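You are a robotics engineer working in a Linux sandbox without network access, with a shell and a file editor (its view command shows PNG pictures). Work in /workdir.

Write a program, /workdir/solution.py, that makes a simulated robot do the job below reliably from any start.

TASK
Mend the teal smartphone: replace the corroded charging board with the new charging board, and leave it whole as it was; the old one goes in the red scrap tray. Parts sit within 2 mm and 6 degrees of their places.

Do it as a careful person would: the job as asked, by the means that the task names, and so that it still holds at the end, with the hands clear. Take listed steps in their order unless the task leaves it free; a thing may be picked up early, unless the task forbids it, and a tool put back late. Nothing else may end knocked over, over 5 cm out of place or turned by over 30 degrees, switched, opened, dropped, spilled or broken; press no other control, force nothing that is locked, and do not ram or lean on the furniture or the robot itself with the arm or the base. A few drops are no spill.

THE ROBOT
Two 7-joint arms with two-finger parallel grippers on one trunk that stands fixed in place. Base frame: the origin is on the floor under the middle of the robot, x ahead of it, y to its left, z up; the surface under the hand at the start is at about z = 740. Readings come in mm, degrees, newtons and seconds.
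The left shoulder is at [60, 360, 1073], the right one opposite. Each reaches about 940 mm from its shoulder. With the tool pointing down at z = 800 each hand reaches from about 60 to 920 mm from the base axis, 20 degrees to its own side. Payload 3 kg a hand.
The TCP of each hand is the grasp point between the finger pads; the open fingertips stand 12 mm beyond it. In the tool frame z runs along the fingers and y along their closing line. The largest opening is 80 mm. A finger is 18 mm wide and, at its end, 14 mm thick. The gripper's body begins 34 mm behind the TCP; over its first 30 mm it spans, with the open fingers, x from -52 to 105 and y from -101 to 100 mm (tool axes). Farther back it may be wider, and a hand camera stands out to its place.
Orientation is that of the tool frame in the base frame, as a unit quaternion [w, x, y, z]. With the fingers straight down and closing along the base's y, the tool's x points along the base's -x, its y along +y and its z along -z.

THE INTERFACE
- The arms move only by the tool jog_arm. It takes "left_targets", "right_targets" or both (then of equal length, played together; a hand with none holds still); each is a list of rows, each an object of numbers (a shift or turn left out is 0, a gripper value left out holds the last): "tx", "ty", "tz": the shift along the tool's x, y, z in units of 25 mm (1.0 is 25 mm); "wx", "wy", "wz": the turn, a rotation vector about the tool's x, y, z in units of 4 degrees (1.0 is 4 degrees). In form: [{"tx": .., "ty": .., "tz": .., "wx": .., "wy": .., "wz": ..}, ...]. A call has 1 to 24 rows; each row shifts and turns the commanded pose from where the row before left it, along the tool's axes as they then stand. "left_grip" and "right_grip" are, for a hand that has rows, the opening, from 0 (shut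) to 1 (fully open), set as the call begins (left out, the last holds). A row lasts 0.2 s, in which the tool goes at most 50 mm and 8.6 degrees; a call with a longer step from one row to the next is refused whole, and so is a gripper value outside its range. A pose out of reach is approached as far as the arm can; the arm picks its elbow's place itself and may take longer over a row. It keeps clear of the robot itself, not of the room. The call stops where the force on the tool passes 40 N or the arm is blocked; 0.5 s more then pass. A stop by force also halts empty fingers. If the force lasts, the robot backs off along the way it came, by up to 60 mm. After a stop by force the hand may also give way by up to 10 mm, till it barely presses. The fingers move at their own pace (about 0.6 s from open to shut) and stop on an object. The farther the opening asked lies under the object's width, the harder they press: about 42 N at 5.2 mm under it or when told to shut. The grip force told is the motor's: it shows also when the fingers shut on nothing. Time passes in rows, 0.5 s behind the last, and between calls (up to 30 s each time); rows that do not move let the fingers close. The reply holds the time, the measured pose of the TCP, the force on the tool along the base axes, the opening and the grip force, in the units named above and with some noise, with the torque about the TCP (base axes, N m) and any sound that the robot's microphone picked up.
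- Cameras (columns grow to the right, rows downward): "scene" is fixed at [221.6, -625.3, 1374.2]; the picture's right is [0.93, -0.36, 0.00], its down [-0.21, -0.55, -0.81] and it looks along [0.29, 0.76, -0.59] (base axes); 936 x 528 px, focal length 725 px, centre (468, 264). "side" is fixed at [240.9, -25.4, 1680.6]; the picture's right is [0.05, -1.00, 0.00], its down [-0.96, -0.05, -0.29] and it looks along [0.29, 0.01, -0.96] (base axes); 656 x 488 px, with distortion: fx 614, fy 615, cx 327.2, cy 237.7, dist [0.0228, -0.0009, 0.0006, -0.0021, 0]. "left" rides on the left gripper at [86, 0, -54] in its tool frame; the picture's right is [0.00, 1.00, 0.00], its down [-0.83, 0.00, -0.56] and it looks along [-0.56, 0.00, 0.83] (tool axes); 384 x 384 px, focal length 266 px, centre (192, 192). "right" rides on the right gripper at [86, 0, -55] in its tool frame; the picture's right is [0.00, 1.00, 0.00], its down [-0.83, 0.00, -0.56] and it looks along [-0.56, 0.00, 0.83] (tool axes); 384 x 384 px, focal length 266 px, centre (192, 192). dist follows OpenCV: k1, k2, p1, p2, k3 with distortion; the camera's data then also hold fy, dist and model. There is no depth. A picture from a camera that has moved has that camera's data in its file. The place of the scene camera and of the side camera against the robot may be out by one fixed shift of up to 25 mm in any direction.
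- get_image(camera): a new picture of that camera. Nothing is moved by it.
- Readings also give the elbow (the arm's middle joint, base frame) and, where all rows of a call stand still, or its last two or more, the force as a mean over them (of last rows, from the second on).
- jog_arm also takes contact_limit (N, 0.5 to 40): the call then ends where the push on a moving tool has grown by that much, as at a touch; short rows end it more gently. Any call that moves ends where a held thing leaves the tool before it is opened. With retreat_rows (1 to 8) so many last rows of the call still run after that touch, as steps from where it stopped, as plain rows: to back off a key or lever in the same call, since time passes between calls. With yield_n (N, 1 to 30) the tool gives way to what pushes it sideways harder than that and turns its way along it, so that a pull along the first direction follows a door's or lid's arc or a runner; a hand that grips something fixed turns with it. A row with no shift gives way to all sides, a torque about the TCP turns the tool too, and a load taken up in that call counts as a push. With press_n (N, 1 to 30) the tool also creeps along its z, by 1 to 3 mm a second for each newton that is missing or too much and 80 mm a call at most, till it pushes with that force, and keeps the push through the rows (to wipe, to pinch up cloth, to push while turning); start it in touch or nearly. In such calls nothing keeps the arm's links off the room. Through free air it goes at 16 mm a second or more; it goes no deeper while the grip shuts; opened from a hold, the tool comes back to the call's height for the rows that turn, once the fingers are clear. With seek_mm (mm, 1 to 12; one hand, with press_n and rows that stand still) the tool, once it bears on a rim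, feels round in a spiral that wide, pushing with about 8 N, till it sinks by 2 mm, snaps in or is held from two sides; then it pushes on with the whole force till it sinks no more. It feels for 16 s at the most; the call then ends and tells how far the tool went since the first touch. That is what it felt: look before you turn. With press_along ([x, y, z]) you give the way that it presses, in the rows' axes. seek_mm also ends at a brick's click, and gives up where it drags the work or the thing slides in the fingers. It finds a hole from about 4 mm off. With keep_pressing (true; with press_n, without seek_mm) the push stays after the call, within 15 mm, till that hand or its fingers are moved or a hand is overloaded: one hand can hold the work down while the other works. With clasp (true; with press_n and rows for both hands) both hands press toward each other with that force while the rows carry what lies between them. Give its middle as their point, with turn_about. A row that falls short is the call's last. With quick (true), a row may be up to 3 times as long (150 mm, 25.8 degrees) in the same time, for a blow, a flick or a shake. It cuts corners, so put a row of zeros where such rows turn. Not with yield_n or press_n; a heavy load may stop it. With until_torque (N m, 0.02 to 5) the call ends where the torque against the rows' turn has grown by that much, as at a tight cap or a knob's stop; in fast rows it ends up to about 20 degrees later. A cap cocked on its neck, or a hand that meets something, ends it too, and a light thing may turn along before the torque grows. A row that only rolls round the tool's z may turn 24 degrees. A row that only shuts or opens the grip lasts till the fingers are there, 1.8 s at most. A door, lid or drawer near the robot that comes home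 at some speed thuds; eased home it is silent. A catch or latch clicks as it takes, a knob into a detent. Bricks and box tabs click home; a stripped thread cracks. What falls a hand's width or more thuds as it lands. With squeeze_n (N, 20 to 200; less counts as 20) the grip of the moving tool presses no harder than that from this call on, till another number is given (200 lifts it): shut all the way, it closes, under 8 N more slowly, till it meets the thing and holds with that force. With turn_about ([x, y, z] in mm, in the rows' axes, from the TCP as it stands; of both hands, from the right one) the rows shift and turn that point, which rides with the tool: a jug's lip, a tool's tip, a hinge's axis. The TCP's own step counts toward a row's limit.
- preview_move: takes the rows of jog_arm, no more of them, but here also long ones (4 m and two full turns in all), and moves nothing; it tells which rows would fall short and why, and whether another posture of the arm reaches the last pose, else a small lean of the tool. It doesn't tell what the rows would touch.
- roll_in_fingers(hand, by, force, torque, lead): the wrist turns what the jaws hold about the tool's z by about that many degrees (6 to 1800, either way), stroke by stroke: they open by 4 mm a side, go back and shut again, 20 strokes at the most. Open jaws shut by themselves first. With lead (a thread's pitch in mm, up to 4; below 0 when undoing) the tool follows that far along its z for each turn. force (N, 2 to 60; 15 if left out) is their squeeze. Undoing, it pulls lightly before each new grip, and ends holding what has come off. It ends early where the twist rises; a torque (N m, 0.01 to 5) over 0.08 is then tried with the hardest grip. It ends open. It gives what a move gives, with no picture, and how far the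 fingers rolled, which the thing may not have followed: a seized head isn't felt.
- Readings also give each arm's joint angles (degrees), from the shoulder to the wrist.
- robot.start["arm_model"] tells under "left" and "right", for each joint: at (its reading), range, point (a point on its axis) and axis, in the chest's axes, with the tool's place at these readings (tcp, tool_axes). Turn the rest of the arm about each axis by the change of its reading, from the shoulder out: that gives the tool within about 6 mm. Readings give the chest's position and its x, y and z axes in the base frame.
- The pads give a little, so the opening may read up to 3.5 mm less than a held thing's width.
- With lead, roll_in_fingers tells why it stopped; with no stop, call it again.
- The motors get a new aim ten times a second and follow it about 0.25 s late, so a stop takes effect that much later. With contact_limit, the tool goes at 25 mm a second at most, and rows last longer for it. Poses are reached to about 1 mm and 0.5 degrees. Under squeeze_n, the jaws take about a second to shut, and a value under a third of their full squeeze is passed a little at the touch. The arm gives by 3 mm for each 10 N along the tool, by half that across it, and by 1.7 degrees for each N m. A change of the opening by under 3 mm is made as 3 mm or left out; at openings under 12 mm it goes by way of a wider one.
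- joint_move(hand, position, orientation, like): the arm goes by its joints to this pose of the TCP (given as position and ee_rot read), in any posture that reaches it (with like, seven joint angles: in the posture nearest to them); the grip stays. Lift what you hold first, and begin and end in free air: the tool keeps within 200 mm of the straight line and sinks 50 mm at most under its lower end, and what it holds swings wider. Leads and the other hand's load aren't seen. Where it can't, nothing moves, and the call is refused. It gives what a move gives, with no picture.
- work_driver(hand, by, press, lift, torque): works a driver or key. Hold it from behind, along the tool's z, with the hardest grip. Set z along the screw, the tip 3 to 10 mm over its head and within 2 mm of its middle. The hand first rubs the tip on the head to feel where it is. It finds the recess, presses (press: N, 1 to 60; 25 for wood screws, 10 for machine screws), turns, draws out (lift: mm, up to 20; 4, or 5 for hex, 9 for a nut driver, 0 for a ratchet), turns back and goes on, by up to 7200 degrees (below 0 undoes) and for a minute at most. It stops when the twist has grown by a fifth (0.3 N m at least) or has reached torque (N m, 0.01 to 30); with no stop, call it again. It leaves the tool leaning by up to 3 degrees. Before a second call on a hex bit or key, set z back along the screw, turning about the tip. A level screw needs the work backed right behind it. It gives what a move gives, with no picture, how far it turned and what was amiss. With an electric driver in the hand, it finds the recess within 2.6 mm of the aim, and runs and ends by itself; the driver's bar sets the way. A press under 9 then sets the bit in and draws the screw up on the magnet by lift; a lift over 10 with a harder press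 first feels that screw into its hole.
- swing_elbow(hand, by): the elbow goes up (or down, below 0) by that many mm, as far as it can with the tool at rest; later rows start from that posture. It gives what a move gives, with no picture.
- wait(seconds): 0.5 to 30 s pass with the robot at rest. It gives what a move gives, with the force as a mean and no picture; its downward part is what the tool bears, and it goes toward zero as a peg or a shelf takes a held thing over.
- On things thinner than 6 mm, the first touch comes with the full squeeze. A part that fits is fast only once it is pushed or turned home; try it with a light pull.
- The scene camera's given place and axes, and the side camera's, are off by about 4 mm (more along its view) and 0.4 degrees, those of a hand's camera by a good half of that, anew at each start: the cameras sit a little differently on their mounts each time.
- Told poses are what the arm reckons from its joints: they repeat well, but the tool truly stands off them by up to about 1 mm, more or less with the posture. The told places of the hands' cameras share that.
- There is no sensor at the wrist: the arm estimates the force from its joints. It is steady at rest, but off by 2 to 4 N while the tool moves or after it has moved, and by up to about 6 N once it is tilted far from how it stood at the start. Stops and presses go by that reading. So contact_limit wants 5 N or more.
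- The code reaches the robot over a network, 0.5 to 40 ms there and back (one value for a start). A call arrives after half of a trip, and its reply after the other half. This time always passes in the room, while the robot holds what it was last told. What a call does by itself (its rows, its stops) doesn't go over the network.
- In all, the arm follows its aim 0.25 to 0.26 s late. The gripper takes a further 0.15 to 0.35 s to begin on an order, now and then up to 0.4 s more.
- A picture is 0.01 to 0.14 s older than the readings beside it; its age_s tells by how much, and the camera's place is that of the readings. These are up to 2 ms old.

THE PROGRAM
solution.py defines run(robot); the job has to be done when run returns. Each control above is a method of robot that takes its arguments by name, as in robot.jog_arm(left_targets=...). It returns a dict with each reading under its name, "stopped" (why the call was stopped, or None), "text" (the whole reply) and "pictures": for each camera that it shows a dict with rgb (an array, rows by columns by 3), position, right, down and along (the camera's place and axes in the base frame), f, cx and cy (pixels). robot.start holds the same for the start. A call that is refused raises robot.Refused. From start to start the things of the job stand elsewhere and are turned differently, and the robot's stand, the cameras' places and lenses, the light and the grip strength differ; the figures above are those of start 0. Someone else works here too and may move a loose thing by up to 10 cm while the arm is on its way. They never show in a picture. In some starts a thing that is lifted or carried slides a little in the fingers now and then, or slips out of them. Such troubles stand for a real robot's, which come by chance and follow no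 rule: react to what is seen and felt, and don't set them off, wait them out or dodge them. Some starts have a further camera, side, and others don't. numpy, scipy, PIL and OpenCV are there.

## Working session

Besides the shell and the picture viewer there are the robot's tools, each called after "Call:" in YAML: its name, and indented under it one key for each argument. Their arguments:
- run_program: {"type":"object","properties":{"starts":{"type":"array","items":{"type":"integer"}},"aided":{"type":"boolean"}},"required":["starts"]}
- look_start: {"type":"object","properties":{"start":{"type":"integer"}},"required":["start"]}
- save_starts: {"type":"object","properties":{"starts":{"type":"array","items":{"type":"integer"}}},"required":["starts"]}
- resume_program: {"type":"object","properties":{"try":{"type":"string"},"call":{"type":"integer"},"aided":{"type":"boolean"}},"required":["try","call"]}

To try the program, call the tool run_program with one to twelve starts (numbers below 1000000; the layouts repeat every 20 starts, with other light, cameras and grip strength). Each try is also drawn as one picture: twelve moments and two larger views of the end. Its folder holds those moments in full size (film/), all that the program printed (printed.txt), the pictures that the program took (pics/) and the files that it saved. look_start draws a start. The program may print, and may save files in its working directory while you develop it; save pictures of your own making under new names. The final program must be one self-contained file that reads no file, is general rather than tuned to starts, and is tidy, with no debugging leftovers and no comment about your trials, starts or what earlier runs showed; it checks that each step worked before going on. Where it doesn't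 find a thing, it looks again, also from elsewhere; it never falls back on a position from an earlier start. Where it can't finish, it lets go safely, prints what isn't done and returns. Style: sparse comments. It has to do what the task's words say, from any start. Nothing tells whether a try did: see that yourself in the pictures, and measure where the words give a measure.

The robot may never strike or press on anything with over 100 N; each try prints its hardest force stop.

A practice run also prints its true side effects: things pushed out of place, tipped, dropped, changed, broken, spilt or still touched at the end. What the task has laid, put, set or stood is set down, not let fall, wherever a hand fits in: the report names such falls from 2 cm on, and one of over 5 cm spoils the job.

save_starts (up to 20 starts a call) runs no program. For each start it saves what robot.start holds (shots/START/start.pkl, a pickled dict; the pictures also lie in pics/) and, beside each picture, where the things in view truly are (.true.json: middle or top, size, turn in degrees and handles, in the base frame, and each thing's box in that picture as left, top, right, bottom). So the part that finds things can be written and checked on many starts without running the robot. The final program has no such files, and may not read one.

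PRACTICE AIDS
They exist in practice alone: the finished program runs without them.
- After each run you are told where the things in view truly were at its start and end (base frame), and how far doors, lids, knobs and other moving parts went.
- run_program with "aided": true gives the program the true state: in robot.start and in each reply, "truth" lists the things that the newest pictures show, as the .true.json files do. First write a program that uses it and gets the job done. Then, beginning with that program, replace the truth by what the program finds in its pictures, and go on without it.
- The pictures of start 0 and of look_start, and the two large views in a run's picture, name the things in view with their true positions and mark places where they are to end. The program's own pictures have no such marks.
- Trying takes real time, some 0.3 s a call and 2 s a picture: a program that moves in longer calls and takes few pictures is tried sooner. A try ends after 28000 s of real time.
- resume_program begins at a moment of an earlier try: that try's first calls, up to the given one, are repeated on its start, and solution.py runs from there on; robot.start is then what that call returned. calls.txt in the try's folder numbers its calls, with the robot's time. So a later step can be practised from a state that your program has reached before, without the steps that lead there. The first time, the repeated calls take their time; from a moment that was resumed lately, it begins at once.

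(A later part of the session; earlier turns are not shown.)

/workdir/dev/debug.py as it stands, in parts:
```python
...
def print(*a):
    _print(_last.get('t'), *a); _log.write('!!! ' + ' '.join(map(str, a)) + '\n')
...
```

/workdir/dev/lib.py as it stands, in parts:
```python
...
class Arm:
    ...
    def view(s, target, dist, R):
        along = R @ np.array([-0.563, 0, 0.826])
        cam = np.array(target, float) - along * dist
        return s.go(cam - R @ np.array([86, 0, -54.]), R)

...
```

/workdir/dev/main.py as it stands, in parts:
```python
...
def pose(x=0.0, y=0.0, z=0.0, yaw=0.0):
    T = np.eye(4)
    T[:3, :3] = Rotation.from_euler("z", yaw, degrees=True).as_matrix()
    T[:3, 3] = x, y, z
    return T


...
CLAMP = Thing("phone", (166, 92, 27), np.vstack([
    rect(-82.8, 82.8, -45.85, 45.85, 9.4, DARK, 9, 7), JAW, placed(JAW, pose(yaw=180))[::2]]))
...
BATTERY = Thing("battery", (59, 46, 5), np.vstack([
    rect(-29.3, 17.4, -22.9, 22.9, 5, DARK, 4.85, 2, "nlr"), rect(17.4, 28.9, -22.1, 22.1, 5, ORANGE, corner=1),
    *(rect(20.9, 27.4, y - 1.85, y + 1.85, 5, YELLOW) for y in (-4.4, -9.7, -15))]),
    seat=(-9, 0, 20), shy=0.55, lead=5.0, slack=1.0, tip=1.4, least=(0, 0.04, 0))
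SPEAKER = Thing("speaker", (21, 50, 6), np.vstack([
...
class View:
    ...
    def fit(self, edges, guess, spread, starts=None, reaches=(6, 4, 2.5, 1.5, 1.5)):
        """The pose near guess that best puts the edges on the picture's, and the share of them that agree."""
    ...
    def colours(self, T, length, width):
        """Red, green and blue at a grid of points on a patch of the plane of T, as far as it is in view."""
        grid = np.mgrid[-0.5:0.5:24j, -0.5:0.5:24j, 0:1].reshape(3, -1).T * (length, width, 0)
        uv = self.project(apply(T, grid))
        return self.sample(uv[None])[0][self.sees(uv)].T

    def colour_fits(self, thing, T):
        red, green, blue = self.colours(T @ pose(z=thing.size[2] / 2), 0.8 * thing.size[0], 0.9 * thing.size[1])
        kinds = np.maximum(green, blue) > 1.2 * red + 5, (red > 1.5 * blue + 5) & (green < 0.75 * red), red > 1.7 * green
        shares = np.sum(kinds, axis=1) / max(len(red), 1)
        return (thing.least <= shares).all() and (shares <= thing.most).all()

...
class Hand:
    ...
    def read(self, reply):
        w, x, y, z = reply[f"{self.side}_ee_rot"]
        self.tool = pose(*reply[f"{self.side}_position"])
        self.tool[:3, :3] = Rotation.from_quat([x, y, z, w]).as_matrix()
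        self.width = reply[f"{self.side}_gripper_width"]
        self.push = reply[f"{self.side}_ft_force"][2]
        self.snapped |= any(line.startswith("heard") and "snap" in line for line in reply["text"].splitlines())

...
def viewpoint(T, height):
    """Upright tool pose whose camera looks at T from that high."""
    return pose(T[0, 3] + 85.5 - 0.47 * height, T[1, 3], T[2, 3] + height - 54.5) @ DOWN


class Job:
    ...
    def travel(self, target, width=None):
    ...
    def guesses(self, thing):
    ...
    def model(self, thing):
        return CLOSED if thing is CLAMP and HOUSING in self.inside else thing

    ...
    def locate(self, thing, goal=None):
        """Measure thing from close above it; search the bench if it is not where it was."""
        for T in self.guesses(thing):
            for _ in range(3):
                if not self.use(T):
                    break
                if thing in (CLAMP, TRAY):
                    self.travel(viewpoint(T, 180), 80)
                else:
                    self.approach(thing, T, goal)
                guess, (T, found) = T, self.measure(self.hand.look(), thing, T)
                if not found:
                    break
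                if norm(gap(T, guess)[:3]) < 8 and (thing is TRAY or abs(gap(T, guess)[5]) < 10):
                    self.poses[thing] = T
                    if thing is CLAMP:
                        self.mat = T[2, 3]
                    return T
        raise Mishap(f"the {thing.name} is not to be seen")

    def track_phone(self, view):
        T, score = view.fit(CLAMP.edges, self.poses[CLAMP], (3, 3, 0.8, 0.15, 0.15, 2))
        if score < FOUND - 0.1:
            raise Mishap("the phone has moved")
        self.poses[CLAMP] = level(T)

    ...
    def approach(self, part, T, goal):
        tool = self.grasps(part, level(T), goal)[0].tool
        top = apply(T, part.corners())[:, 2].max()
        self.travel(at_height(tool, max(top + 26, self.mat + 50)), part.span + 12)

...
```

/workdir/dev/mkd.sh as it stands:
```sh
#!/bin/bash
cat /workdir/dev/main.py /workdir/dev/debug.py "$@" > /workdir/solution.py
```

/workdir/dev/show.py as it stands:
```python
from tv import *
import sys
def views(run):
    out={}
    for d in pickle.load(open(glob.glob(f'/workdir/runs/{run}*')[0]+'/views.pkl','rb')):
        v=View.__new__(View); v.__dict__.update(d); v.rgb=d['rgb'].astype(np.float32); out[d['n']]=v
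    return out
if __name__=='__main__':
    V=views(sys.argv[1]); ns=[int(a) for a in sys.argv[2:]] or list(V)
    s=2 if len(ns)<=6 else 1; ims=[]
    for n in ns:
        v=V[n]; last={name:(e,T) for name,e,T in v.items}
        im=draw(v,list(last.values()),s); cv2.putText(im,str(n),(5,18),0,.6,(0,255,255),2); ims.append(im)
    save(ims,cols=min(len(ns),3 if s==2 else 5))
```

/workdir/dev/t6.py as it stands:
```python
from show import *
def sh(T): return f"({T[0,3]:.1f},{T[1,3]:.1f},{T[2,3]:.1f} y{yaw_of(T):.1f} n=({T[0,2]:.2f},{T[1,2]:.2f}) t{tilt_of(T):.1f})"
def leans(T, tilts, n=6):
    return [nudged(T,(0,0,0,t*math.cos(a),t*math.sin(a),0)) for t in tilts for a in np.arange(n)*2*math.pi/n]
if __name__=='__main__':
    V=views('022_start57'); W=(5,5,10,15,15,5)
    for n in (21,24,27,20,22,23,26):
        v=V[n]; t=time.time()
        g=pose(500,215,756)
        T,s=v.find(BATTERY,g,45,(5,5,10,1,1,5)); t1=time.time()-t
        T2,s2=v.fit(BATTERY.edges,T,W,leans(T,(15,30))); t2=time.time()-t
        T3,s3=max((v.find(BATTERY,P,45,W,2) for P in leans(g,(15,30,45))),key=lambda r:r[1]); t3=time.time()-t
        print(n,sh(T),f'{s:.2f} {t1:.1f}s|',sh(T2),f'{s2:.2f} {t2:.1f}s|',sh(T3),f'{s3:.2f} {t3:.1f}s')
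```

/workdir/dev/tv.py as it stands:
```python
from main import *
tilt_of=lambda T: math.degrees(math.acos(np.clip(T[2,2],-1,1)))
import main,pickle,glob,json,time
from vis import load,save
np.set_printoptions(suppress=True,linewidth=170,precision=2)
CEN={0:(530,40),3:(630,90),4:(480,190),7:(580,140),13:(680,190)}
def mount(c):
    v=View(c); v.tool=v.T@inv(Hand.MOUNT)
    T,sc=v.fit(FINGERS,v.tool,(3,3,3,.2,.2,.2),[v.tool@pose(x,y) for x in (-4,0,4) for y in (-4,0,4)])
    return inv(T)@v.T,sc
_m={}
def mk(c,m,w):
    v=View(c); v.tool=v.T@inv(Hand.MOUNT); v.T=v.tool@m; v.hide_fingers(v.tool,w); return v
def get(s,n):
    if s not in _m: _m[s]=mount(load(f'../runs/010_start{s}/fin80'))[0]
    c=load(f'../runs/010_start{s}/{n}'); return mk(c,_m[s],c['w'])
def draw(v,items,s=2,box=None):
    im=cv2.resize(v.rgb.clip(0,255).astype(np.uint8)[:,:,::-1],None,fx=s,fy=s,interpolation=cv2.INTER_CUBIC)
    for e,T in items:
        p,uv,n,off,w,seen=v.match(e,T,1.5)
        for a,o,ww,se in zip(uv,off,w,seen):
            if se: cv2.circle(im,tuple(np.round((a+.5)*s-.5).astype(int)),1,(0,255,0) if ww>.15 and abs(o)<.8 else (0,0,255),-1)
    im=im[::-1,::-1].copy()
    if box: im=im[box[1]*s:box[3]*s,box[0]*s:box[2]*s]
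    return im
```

```bash
cd /workdir; grep -n "" runs/028_start57/log.txt | sed -n '/install speaker/,/install battery/p' | grep -v "find\|measure\|stopped=stopped in row . (left hand): the force on the tool changed" | cut -c1-135 | head -90; for d in runs/028_*; do grep -A1 "heard: pop" $d/log.txt | grep -v '^--' | awk '/heard/{next} {printf "%s %s | ", $3, $4}'; echo; done
```

```text
155:209.2 #208 install speaker -> None 
157:      pic46 fit battery [(442.7,239.9,745.5 y0.0 t0.8) 1.00] d=[-0.06  0.    0.07 -0.1   0.11 -0.02]
158:      pic46 fit battery [(442.4,239.9,745.7 y0.1 t0.2) 0.97] d=[-0.29  0.01 -1.36  0.01  0.19  0.03]
160:210.4 #210 locate battery (570.6,190.6,765.9 y-0.1 t0.0) -> (442.4,239.9,745.7 y0.1 t0.0) 
161:210.4 #210 plan_grasp battery (442.4,239.9,745.7 y0.1 t0.0) (570.6,190.6,765.9 y-0.1 t0.0) -> (442.4,239.9,759.1 y0.1 t0.0) span46 
163:      pic47 fit battery [(442.4,239.3,745.7 y0.1 t0.6) 1.00] d=[-0.04  0.    0.05 -0.    0.09  0.  ]
164:      pic47 fit battery [(442.3,239.3,745.9 y0.1 t0.2) 0.98] d=[-0.19  0.02 -1.18  0.01  0.16  0.  ]
166:211.3 #212 locate battery (570.6,190.6,765.9 y-0.1 t0.0) -> (442.3,239.3,745.9 y0.1 t0.0) 
167:211.3 #212 plan_grasp battery (442.3,239.3,745.9 y0.1 t0.0) (570.6,190.6,765.9 y-0.1 t0.0) -> (442.3,239.3,759.3 y0.1 t0.0) span46 
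168:214.0 #215 settle (442.3,239.3,767.3 y0.1 t0.0) 0.60 -> None err=[-0.15  0.3  -0.12  0.23 -0.11 -0.15]
169:215.8 #216 lower 759.28 0.60 [ 0.  0. -1.] -> 0.22 F=1.2
170:217.4 #217 grip 0 200 -> None w=44.9 z=759.5
171:218.9 #218 pick battery (570.6,190.6,765.9 y-0.1 t0.0) -> True 
172:      pic48 fit battery [(442.7,238.9,756.9 y0.1 t0.0) 0.86] d=[ 0.96 -0.04 -0.76 -0.   -0.06 -0.22]
173:218.9 #219 grip_on battery -> (-1.0,-0.0,14.2 y0.2 t0.1) off=[-0.96 -0.04  0.76  0.   -0.06  0.22]
174:      pic49 fit phone [(579.7,190.6,745.9 y0.0 t0.1) 0.85] d=[ 0.05  0.07 -0.02  0.01 -0.06  0.13]
175:226.4 #228 settle (570.5,190.5,786.6 y0.2 t0.2) 0.30 -> None err=[-0.16 -0.03 -0.49  0.11 -0.01 -0.01]
176:      pic50 fit phone [(579.8,190.4,746.0 y0.0 t0.1) 0.85] d=[ 0.08 -0.2   0.15  0.01 -0.06  0.  ]
177:231.5 #236 settle (570.8,190.0,786.5 y0.2 t0.1) 0.30 -> None err=[-0.08  0.19  0.16  0.13 -0.01 -0.01]
178:      pic51 fit phone [(579.6,190.3,746.0 y0.0 t0.1) 0.83] d=[-0.11 -0.15 -0.03  0.02 -0.05 -0.02]
179:240.8 #250 settle (570.7,190.4,786.6 y0.2 t0.1) 0.30 -> None err=[-0.19 -0.36  0.14  0.13 -0.01 -0.02]
180:      pic52 fit phone [(579.8,190.1,745.8 y0.0 t0.1) 0.82] d=[ 0.11 -0.14 -0.15  0.03 -0.07  0.01]
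181:251.6 #266 settle (570.6,190.4,786.4 y0.2 t0.2) 0.30 -> None err=[ 0.21 -0.18  0.07  0.12 -0.    0.  ]
182:251.6 #266 align battery (-1.0,-0.0,14.2 y0.2 t0.1) [0 0] -> 779.87 
184:254.4 #268 lower 778.87 -> 3.63 F=7.9
185:      pic53 fit battery [(442.3,240.3,759.3 y0.1 t2.4) 0.95] d=[ 0.67 -0.02 -0.43 -0.13  2.36 -0.17]
186:259.4 #273 grip_on battery -> (-0.7,-0.0,13.8 y0.2 t2.4) off=[-0.67 -0.02  0.43  0.12  2.36  0.17]
187:      pic54 fit phone [(579.9,190.2,746.0 y-0.0 t0.1) 0.85] d=[ 0.11  0.06  0.21  0.02 -0.05 -0.06]
188:271.2 #288 settle (570.6,190.1,786.3 y0.0 t2.3) 0.30 -> None err=[ 0.28  0.27 -1.16  0.04 -0.1  -0.19]
189:      pic55 fit phone [(579.9,190.1,746.0 y0.0 t0.1) 0.82] d=[ 0.06 -0.1   0.    0.01 -0.08  0.05]
190:280.6 #302 settle (570.4,190.3,786.2 y0.1 t2.3) 0.30 -> None err=[-0.07 -0.35 -0.66  0.03 -0.1  -0.15]
191:      pic56 fit phone [(579.7,190.3,745.8 y-0.0 t0.0) 0.84] d=[-0.2   0.16 -0.23  0.01 -0.05 -0.05]
192:287.1 #312 settle (570.6,190.3,785.9 y0.0 t2.3) 0.30 -> None err=[ 0.34 -0.15 -0.89  0.05 -0.1  -0.18]
193:      pic57 fit phone [(579.8,190.2,745.9 y-0.0 t0.1) 0.81] d=[ 0.03 -0.02  0.06  0.01 -0.05  0.  ]
194:287.1 #313 align battery (-0.7,-0.0,13.8 y0.2 t2.4) [0 0] -> 779.77 
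196:289.0 #314 lower 778.77 -> 1.83 F=2.9
197:      pic58 fit phone [(579.8,190.1,746.0 y-0.1 t0.0) 0.84] d=[ 0.03 -0.11  0.16 -0.01 -0.04 -0.02]
198:      pic58 fit battery [(572.0,189.3,766.2 y0.6 t0.0) 0.69] d=[ 1.17 -0.89  0.17 -0.03 -0.02  0.64]
199:!!! the battery is not in its seat; trying again
200:294.2 #320 recover  -> None 
203:296.2 #322 locate scrap tray -> (604.4,-55.7,746.1 y90.1 t0.0) 
206:298.3 #324 locate phone -> (580.9,189.9,746.4 y-0.0 t0.0) 
208:      pic61 fit battery [(583.2,190.2,766.8 y2.5 t0.1) 0.51] d=[-0.01  0.01 -0.    0.03  0.02  0.02]
212:      pic63 fit battery [(577.8,174.1,762.9 y7.6 t3.3) 0.46] d=[-0.15 -0.31 -0.45  2.17 -1.06  1.27]
216:      pic64 fit battery [(609.6,190.4,765.3 y-0.1 t13.1) 0.47] d=[ 3.65  0.04 -2.72 -1.45 12.97 -0.83]
220:      pic66 fit battery [(574.2,182.7,757.9 y-1.8 t16.9) 0.38] d=[-1.28 -0.52  3.99 -7.17 15.33 -2.87]
224:      pic67 fit battery [(587.1,167.5,753.2 y-0.5 t7.9) 0.50] d=[-4.85 -0.87  0.93 -2.91 -6.81 -3.71]
230:      pic70 fit battery [(583.9,177.8,757.6 y11.5 t7.2) 0.53] d=[ 2.93  0.13 -3.47  6.2  -3.14  1.16]
234:      pic71 fit battery [(593.0,189.6,767.9 y-179.2 t4.5) 0.51] d=[-2.74  0.04  0.01  2.74 -4.1  -0.71]
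238:      pic73 fit battery [(581.2,180.1,749.2 y-3.3 t11.5) 0.46] d=[ 5.32 -2.13 -4.13 -4.18 10.76 -1.26]
242:      pic74 fit battery [(562.2,191.6,774.2 y-0.9 t3.9) 0.63] d=[-6.57 -1.19  4.09 -2.55  2.97 -2.01]
248:      pic77 fit battery [(583.2,183.2,756.2 y1.8 t4.2) 0.61] d=[ 2.61  0.81 -0.12 -0.75 -4.11  1.32]
252:      pic78 fit battery [(572.1,189.6,766.9 y-0.3 t3.6) 0.84] d=[ 1.54  0.03 -0.16 -1.07  2.74 -0.75]
254:348.9 #360 locate battery (571.9,189.9,766.4 y-0.0 t0.0) -> (570.5,189.6,767.0 y0.4 t0.0) 
255:352.1 #362 free_spot battery [] -> (440.9,190.0,746.4 y-0.0 t0.0) 
257:      pic80 fit battery [(580.6,189.6,769.1 y-3.0 t16.3) 0.54] d=[-2.95  0.63  1.26 -4.96 15.22 -2.53]
261:      pic82 fit battery [(572.6,189.1,767.1 y0.0 t2.2) 0.82] d=[-0.5   0.04  0.26 -1.18  0.71 -0.28]
263:359.0 #368 locate battery (571.9,189.9,766.4 y-0.0 t0.0) -> (573.1,189.1,766.9 y0.3 t0.0) 
264:359.0 #368 plan_grasp battery (573.1,189.1,766.9 y0.3 t0.0) (571.9,189.9,766.4 y-0.0 t0.0) -> (573.1,189.1,780.3 y0.3 t0.0) span46 
265:362.9 #371 settle (573.1,189.1,788.3 y0.3 t0.0) 0.60 -> None err=[-0.08 -0.22 -1.83  0.   -0.11 -0.13]
266:364.9 #372 lower 780.27 0.60 [ 0.  0. -1.] -> -0.37 F=0.8
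267:366.5 #373 grip 0 200 -> None w=44.9 z=779.8
268:368.0 #374 pick battery (571.9,189.9,766.4 y-0.0 t0.0) -> True 
269:      pic83 fit battery [(437.8,190.7,760.2 y0.0 t2.3) 0.88] d=[-1.28 -0.18 -0.02 -2.41 -0.1  -0.11]
270:371.9 #378 grip_on battery -> (1.3,-0.2,13.4 y0.1 t2.4) off=[ 1.28 -0.17  0.01  2.41 -0.09  0.11]
271:      pic84 fit phone [(580.4,190.3,745.8 y-0.0 t0.1) 0.77] d=[-0.46  0.41 -0.56  0.01  0.08  0.04]
272:379.4 #387 settle (573.6,190.5,786.6 y0.0 t0.1) 0.30 -> None err=[-0.16 -0.02 -1.38 -0.    0.22 -0.1 ]
273:      pic85 fit phone [(579.8,190.4,746.0 y0.0 t0.0) 0.80] d=[-0.6   0.15  0.21 -0.01 -0.04  0.03]
274:388.8 #401 settle (573.1,190.4,786.5 y0.1 t0.1) 0.30 -> None err=[ 0.23 -0.25 -1.79  0.    0.23 -0.05]
275:      pic86 fit phone [(579.7,190.2,746.0 y0.0 t0.1) 0.81] d=[-0.09 -0.26 -0.09  0.   -0.06  0.  ]
276:388.8 #402 align battery (1.3,-0.2,13.4 y0.1 t2.4) [0 0] -> 780.23 
277:390.7 #403 lower 779.23 -> 2.07 F=5.0
278:      pic87 fit battery [(438.0,190.2,757.3 y0.2 t2.0) 0.89] d=[-1.31 -0.05 -2.75  0.02 -1.87 -0.02]
279:396.0 #408 grip_on battery -> (1.3,-0.0,16.2 y0.0 t1.9) off=[ 1.32 -0.05  2.75 -0.02 -1.87  0.02]
280:      pic88 fit phone [(579.8,190.4,745.9 y-0.0 t0.0) 0.77] d=[ 0.09  0.21 -0.05  0.01 -0.03 -0.04]
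281:402.1 #415 settle (573.6,190.4,788.2 y-0.2 t1.9) 0.30 -> None err=[ 0.03 -0.14 -1.24  0.16  0.21  0.05]
282:      pic89 fit phone [(579.9,190.3,745.9 y-0.0 t0.1) 0.77] d=[ 0.07 -0.09  0.04  0.01 -0.07 -0.  ]
283:402.1 #416 align battery (1.3,-0.0,16.2 y0.0 t1.9) [0 0] -> 781.92 
284:403.8 #417 lower 780.92 -> 0.88 F=1.6
285:      pic90 fit phone [(579.6,190.4,746.0 y-0.0 t0.1) 0.83] d=[-0.27  0.16  0.03  0.   -0.06 -0.01]
286:      pic90 fit battery [(570.5,190.6,765.9 y-0.1 t0.0) 0.83] d=[-0.16  0.19 -0.03  0.01  0.01 -0.06]
287:407.4 #421 check_seated battery -> None 
288:407.4 #421 install battery -> None 
pick housing | pick speaker | 
grip 0 | pick speaker | 
pick housing | pick speaker | 
pick housing | pick speaker | 
```

```bash
cd /workdir/dev; python3 show.py 028_start57 48 58 61 62 78 80; cat > t8.py <<'EOF'
from t6 import *
V=views('028_start57')
for n in (58,61,62,64,78,80,82):
    v=V[n]; T,s=v.fit(BATTERY.edges,pose(572,189.4,766.5),(5,5,10,5,5,5))
    red, green, blue = v.colours(T @ pose(z=2.5), 0.8 * 59, 0.9 * 46)
    print(n,sh(T),round(s,2),v.colour_fits(BATTERY,T),((red > 1.5 * blue + 5) & (green < 0.75 * red)).mean(), v.colours(T@pose(22,8,5),6,10).mean(1))
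EOF
python3 t8.py
```

```text
58 (572.2,189.4,766.9 y-0.2 n=(0.04,0.03) t2.9) 0.82 False 0.036458333333333336 [253.91 238.53 199.77]
61 (572.0,189.5,766.9 y-0.0 n=(0.04,0.04) t3.2) 0.81 True 0.041666666666666664 [253.77 239.56 203.6 ]
62 (569.8,190.2,766.8 y0.8 n=(-0.02,0.01) t1.1) 0.84 False 0.03993055555555555 [253.93 194.91 112.82]
64 (572.0,189.8,766.7 y-0.1 n=(0.04,0.03) t2.8) 0.82 False 0.036458333333333336 [253.88 242.44 204.08]
78 (572.1,189.6,766.8 y-0.3 n=(0.04,0.04) t3.5) 0.84 True 0.050347222222222224 [247.21 217.62 180.91]
80 (569.4,189.2,768.2 y0.4 n=(-0.04,0.05) t3.7) 0.79 False 0.013888888888888888 [253.93 246.47 210.68]
82 (572.8,189.1,767.1 y0.1 n=(0.03,0.00) t1.8) 0.81 True 0.043402777777777776 [253.82 231.35 196.  ]
```

View /workdir/pics/z.png

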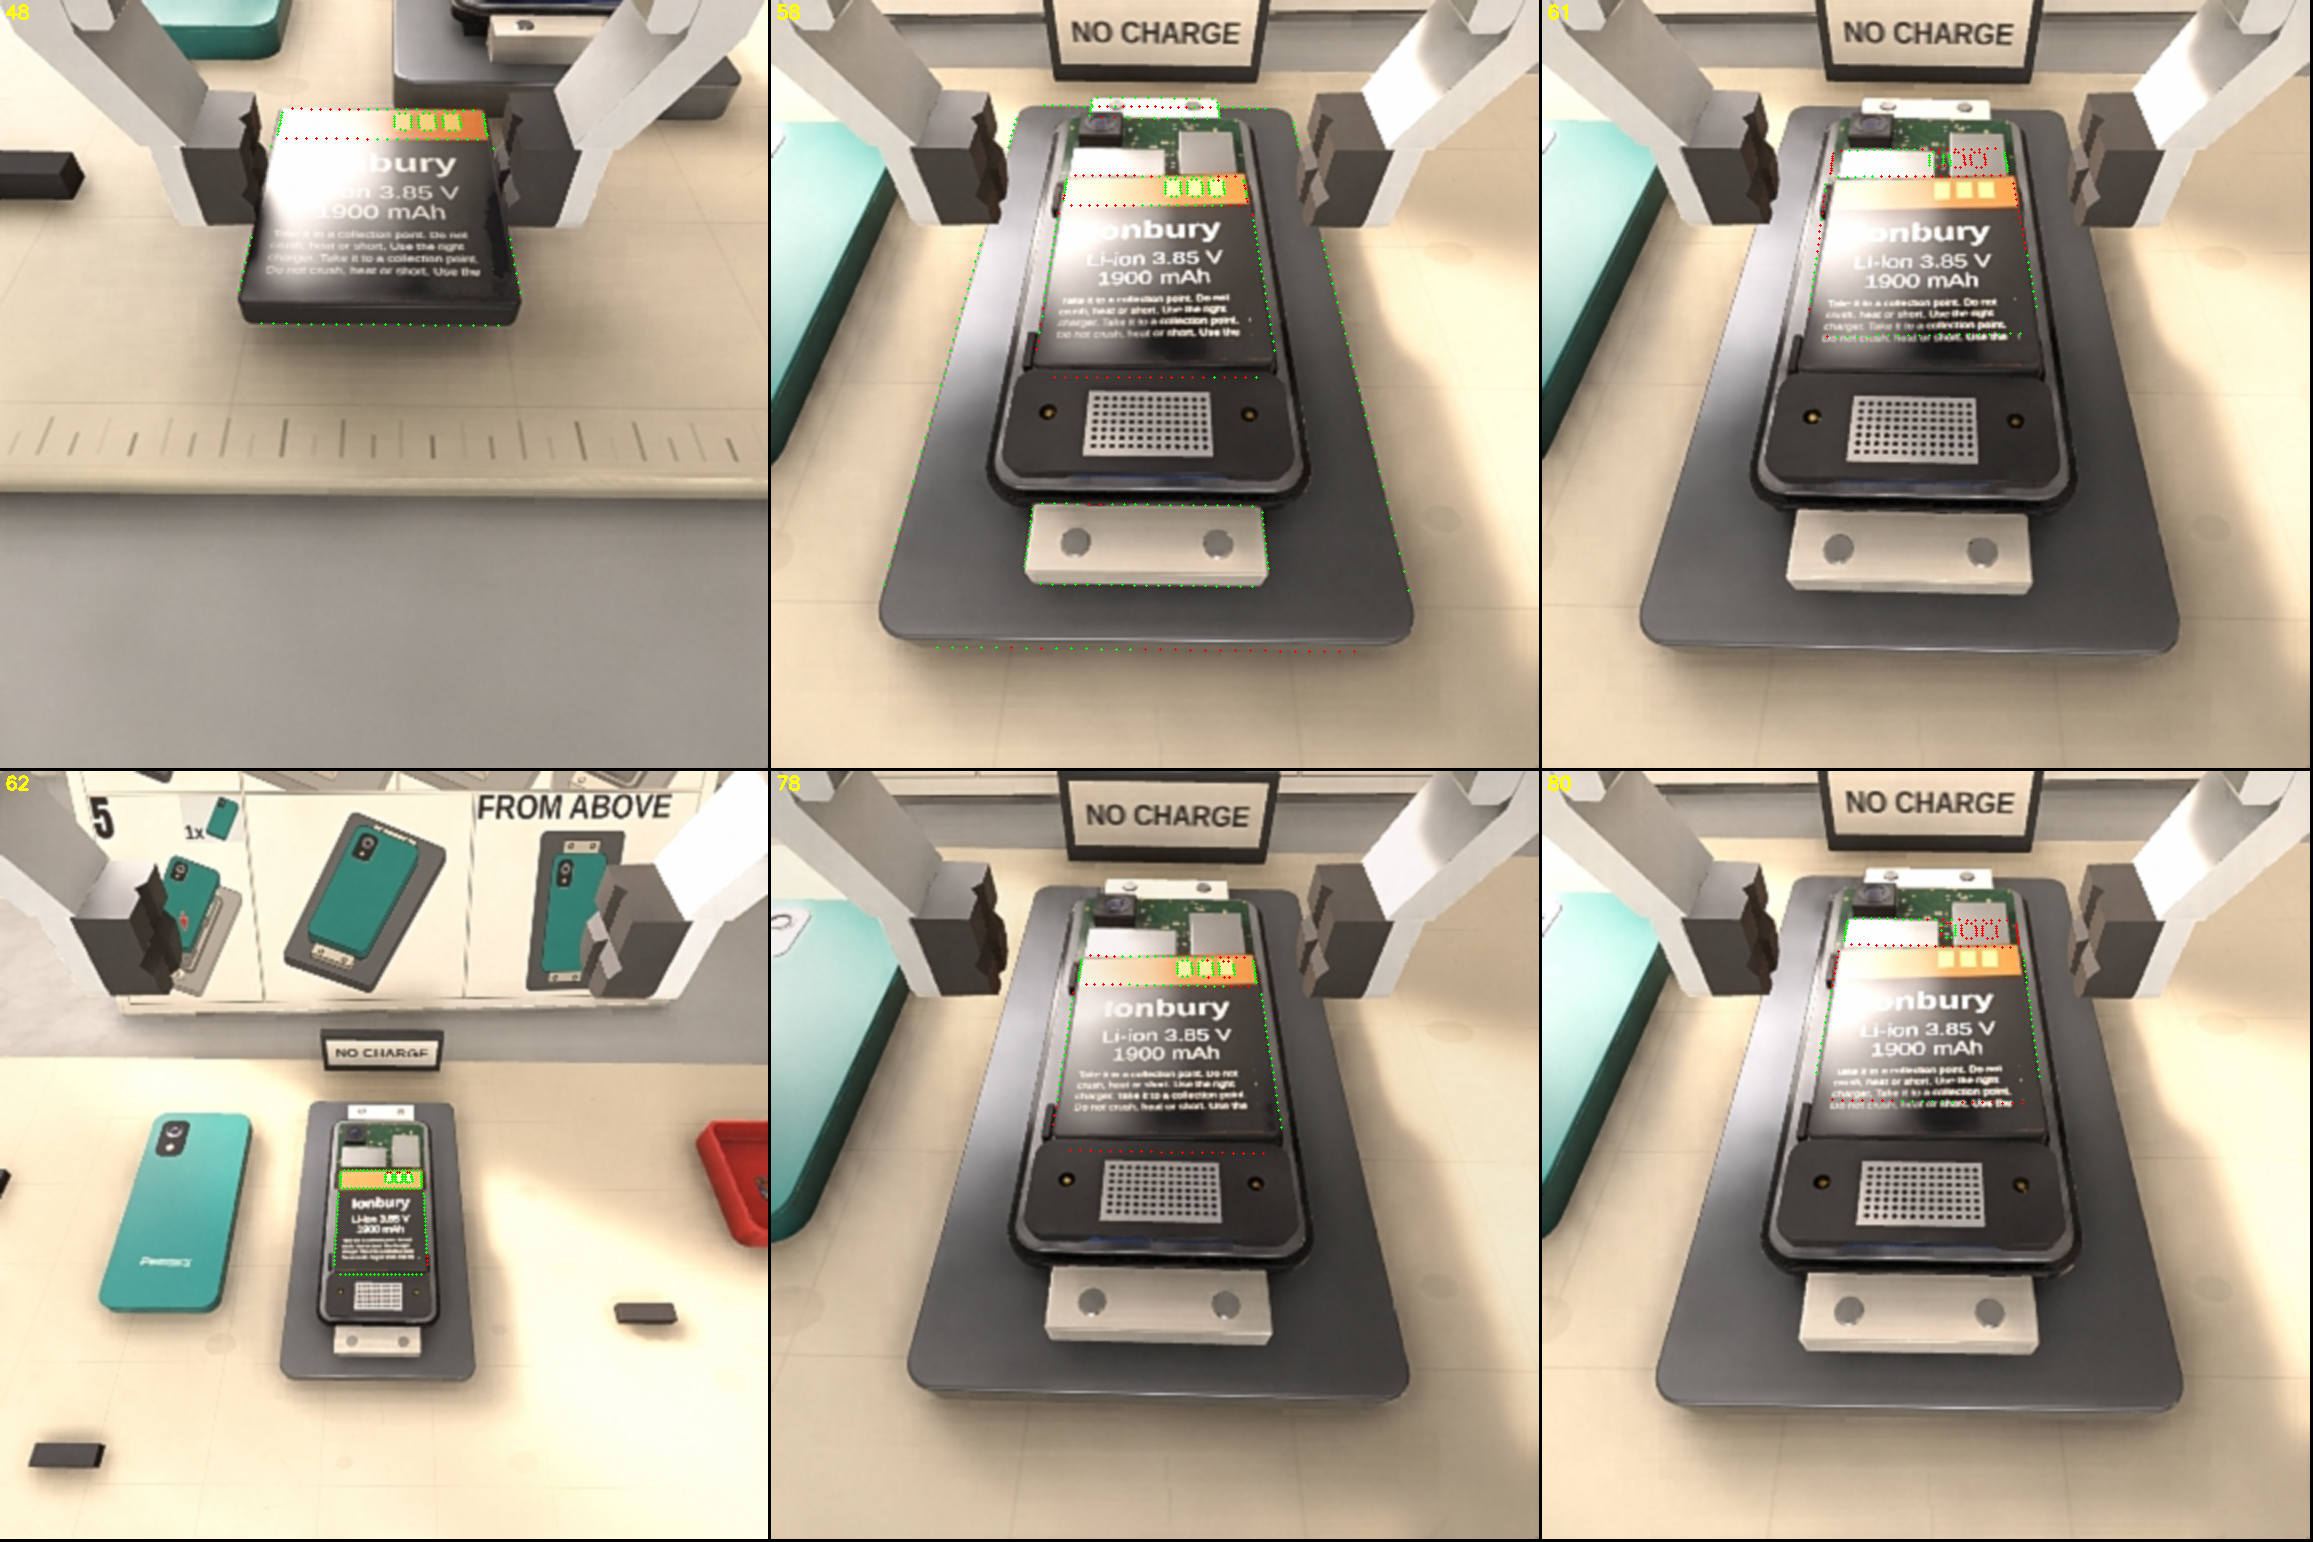

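```bash
cd /workdir; python3 - <<'EOF'
p='dev/main.py'; s=open(p).read()
def rep(a,b,n=1):
    global s
    assert s.count(a)==n,(s.count(a),a)
    s=s.replace(a,b)
rep("slack=1.0, tip=1.4, least=(0, 0.04, 0))","slack=0.5, tip=1.4)")
rep("""        for T in self.guesses(thing):
            for _ in range(3):""","""        for T, aside in zip(self.guesses(thing), itertools.cycle((0, 0, 30, -30))):  # glare differs from the side
            for _ in range(3):""")
rep("""                    self.travel(viewpoint(T, 180), 80)
                else:
                    self.approach(thing, T, goal)
""","""                    self.travel(viewpoint(pose(0, aside) @ T, 180), 80)
                else:
                    self.approach(thing, pose(0, aside) @ T, goal)
""")
rep("T, score = view.fit(CLAMP.edges, self.poses[CLAMP], (3, 3, 0.8","T, score = view.fit(self.model(CLAMP).edges, self.poses[CLAMP], (3, 3, 0.8")
open(p,'w').write(s)
EOF
cat > dev/sc.py <<'EOF'
import sys,re,glob,collections
S=collections.defaultdict(list)
for d in sorted(sum([glob.glob(f'/workdir/runs/{a}*') for a in sys.argv[1:]],[])):
    L=open(d+'/log.txt').read().split('\n')
    for i,l in enumerate(L):
        m=re.search(r'pic(\d+) (fit|find) ([a-z ]+) \[.*\) ([0-9.]+)\]',l)
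        if not m: continue
        nxt=next((x for x in L[i+1:] if re.search(r'#\d+ (locate|align|check_seated|grip_on|pick)|!!!',x)),'')
        ctx=re.search(r'#\d+ (\w+ [a-z ]+)',nxt)
        if not ctx: continue
        if ctx[1].startswith('locate') and m[2]=='fit': continue
        S[m[3],ctx[1].strip()].append((float(m[4]),d.split('/')[-1][:3]+'/'+d.split('start')[-1],m[1]))
for k,v in sorted(S.items()):
    v.sort(); print(f'{k[0]:15s}{k[1]:28s} n={len(v):3d} med={v[len(v)//2][0]}',' '.join(f'{a}@{b}p{c}' for a,b,c in v[:3]))
EOF
python3 dev/sc.py 020 022_start4 022_start50 022_start53 022_start54 022_start55 022_start56 022_start58 028_start4 028_start59
```

```text
battery        check_seated battery         n= 21 med=0.83 0.81@020/25p49 0.81@020/49p46 0.81@028/44p44
battery        grip_on battery              n= 23 med=0.98 0.88@020/52p45 0.89@028/44p41 0.91@020/25p46
battery        locate battery               n= 65 med=1.0 0.58@022/47p17 0.98@020/25p44 0.98@028/44p15
housing        check_seated housing         n= 20 med=0.99 0.96@020/52p56 0.97@020/25p57 0.97@022/53p62
housing        grip_on housing              n= 20 med=0.99 0.96@022/54p54 0.97@020/49p49 0.97@020/52p52
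housing        locate housing               n= 93 med=0.99 0.47@022/56p52 0.94@022/44p44 0.95@022/54p13
new board      check_seated new board       n= 21 med=0.91 0.87@022/54p33 0.88@028/44p32 0.9@020/42p37
new board      grip_on new board            n= 21 med=0.9 0.82@022/54p30 0.87@020/25p33 0.88@022/56p33
new board      locate new board             n= 94 med=0.94 0.92@020/25p26 0.92@020/25p6 0.92@020/25p7
phone          align battery                n= 61 med=0.83 0.67@028/44p42 0.72@022/54p49 0.73@020/45p47
phone          align housing                n= 52 med=0.93 0.62@020/52p53 0.69@020/52p55 0.73@020/52p54
phone          align new board              n= 53 med=0.99 0.86@022/54p32 0.91@022/54p31 0.94@022/47p40
phone          align speaker                n= 54 med=0.95 0.8@028/44p36 0.83@020/25p41 0.84@022/48p39
phone          check_seated battery         n= 21 med=0.83 0.71@028/44p44 0.76@020/52p49 0.76@028/47p47
phone          check_seated housing         n= 20 med=0.75 0.57@028/44p52 0.65@020/52p56 0.66@022/55p53
phone          check_seated new board       n= 21 med=0.99 0.93@022/54p33 0.96@022/47p41 0.98@022/43p35
phone          check_seated speaker         n= 21 med=0.88 0.79@028/44p38 0.84@020/25p43 0.84@020/52p42
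phone          locate phone                 n= 59 med=0.88 0.58@022/44p43 0.59@022/44p23 0.59@022/44p28
phone          pick battery                 n= 21 med=0.84 0.71@028/44p14 0.76@020/52p14 0.78@022/55p17
phone          pick corroded board          n= 21 med=0.99 0.93@022/54p23 0.96@022/47p26 0.99@020/41p22
phone          pick housing                 n= 21 med=0.73 0.57@028/44p11 0.67@022/55p14 0.69@020/25p11
phone          pick speaker                 n= 21 med=0.87 0.8@028/44p17 0.83@020/52p17 0.84@020/25p17
scrap tray     locate scrap tray            n=170 med=0.98 0.0@020/42p10 0.0@020/42p11 0.0@020/42p8
speaker        check_seated speaker         n= 21 med=0.94 0.87@022/54p41 0.88@020/25p43 0.9@028/44p38
speaker        grip_on speaker              n= 21 med=0.89 0.86@020/25p40 0.86@022/54p37 0.86@028/44p35
speaker        locate speaker               n= 63 med=0.92 0.84@022/54p34 0.87@022/54p36 0.87@028/44p34
```

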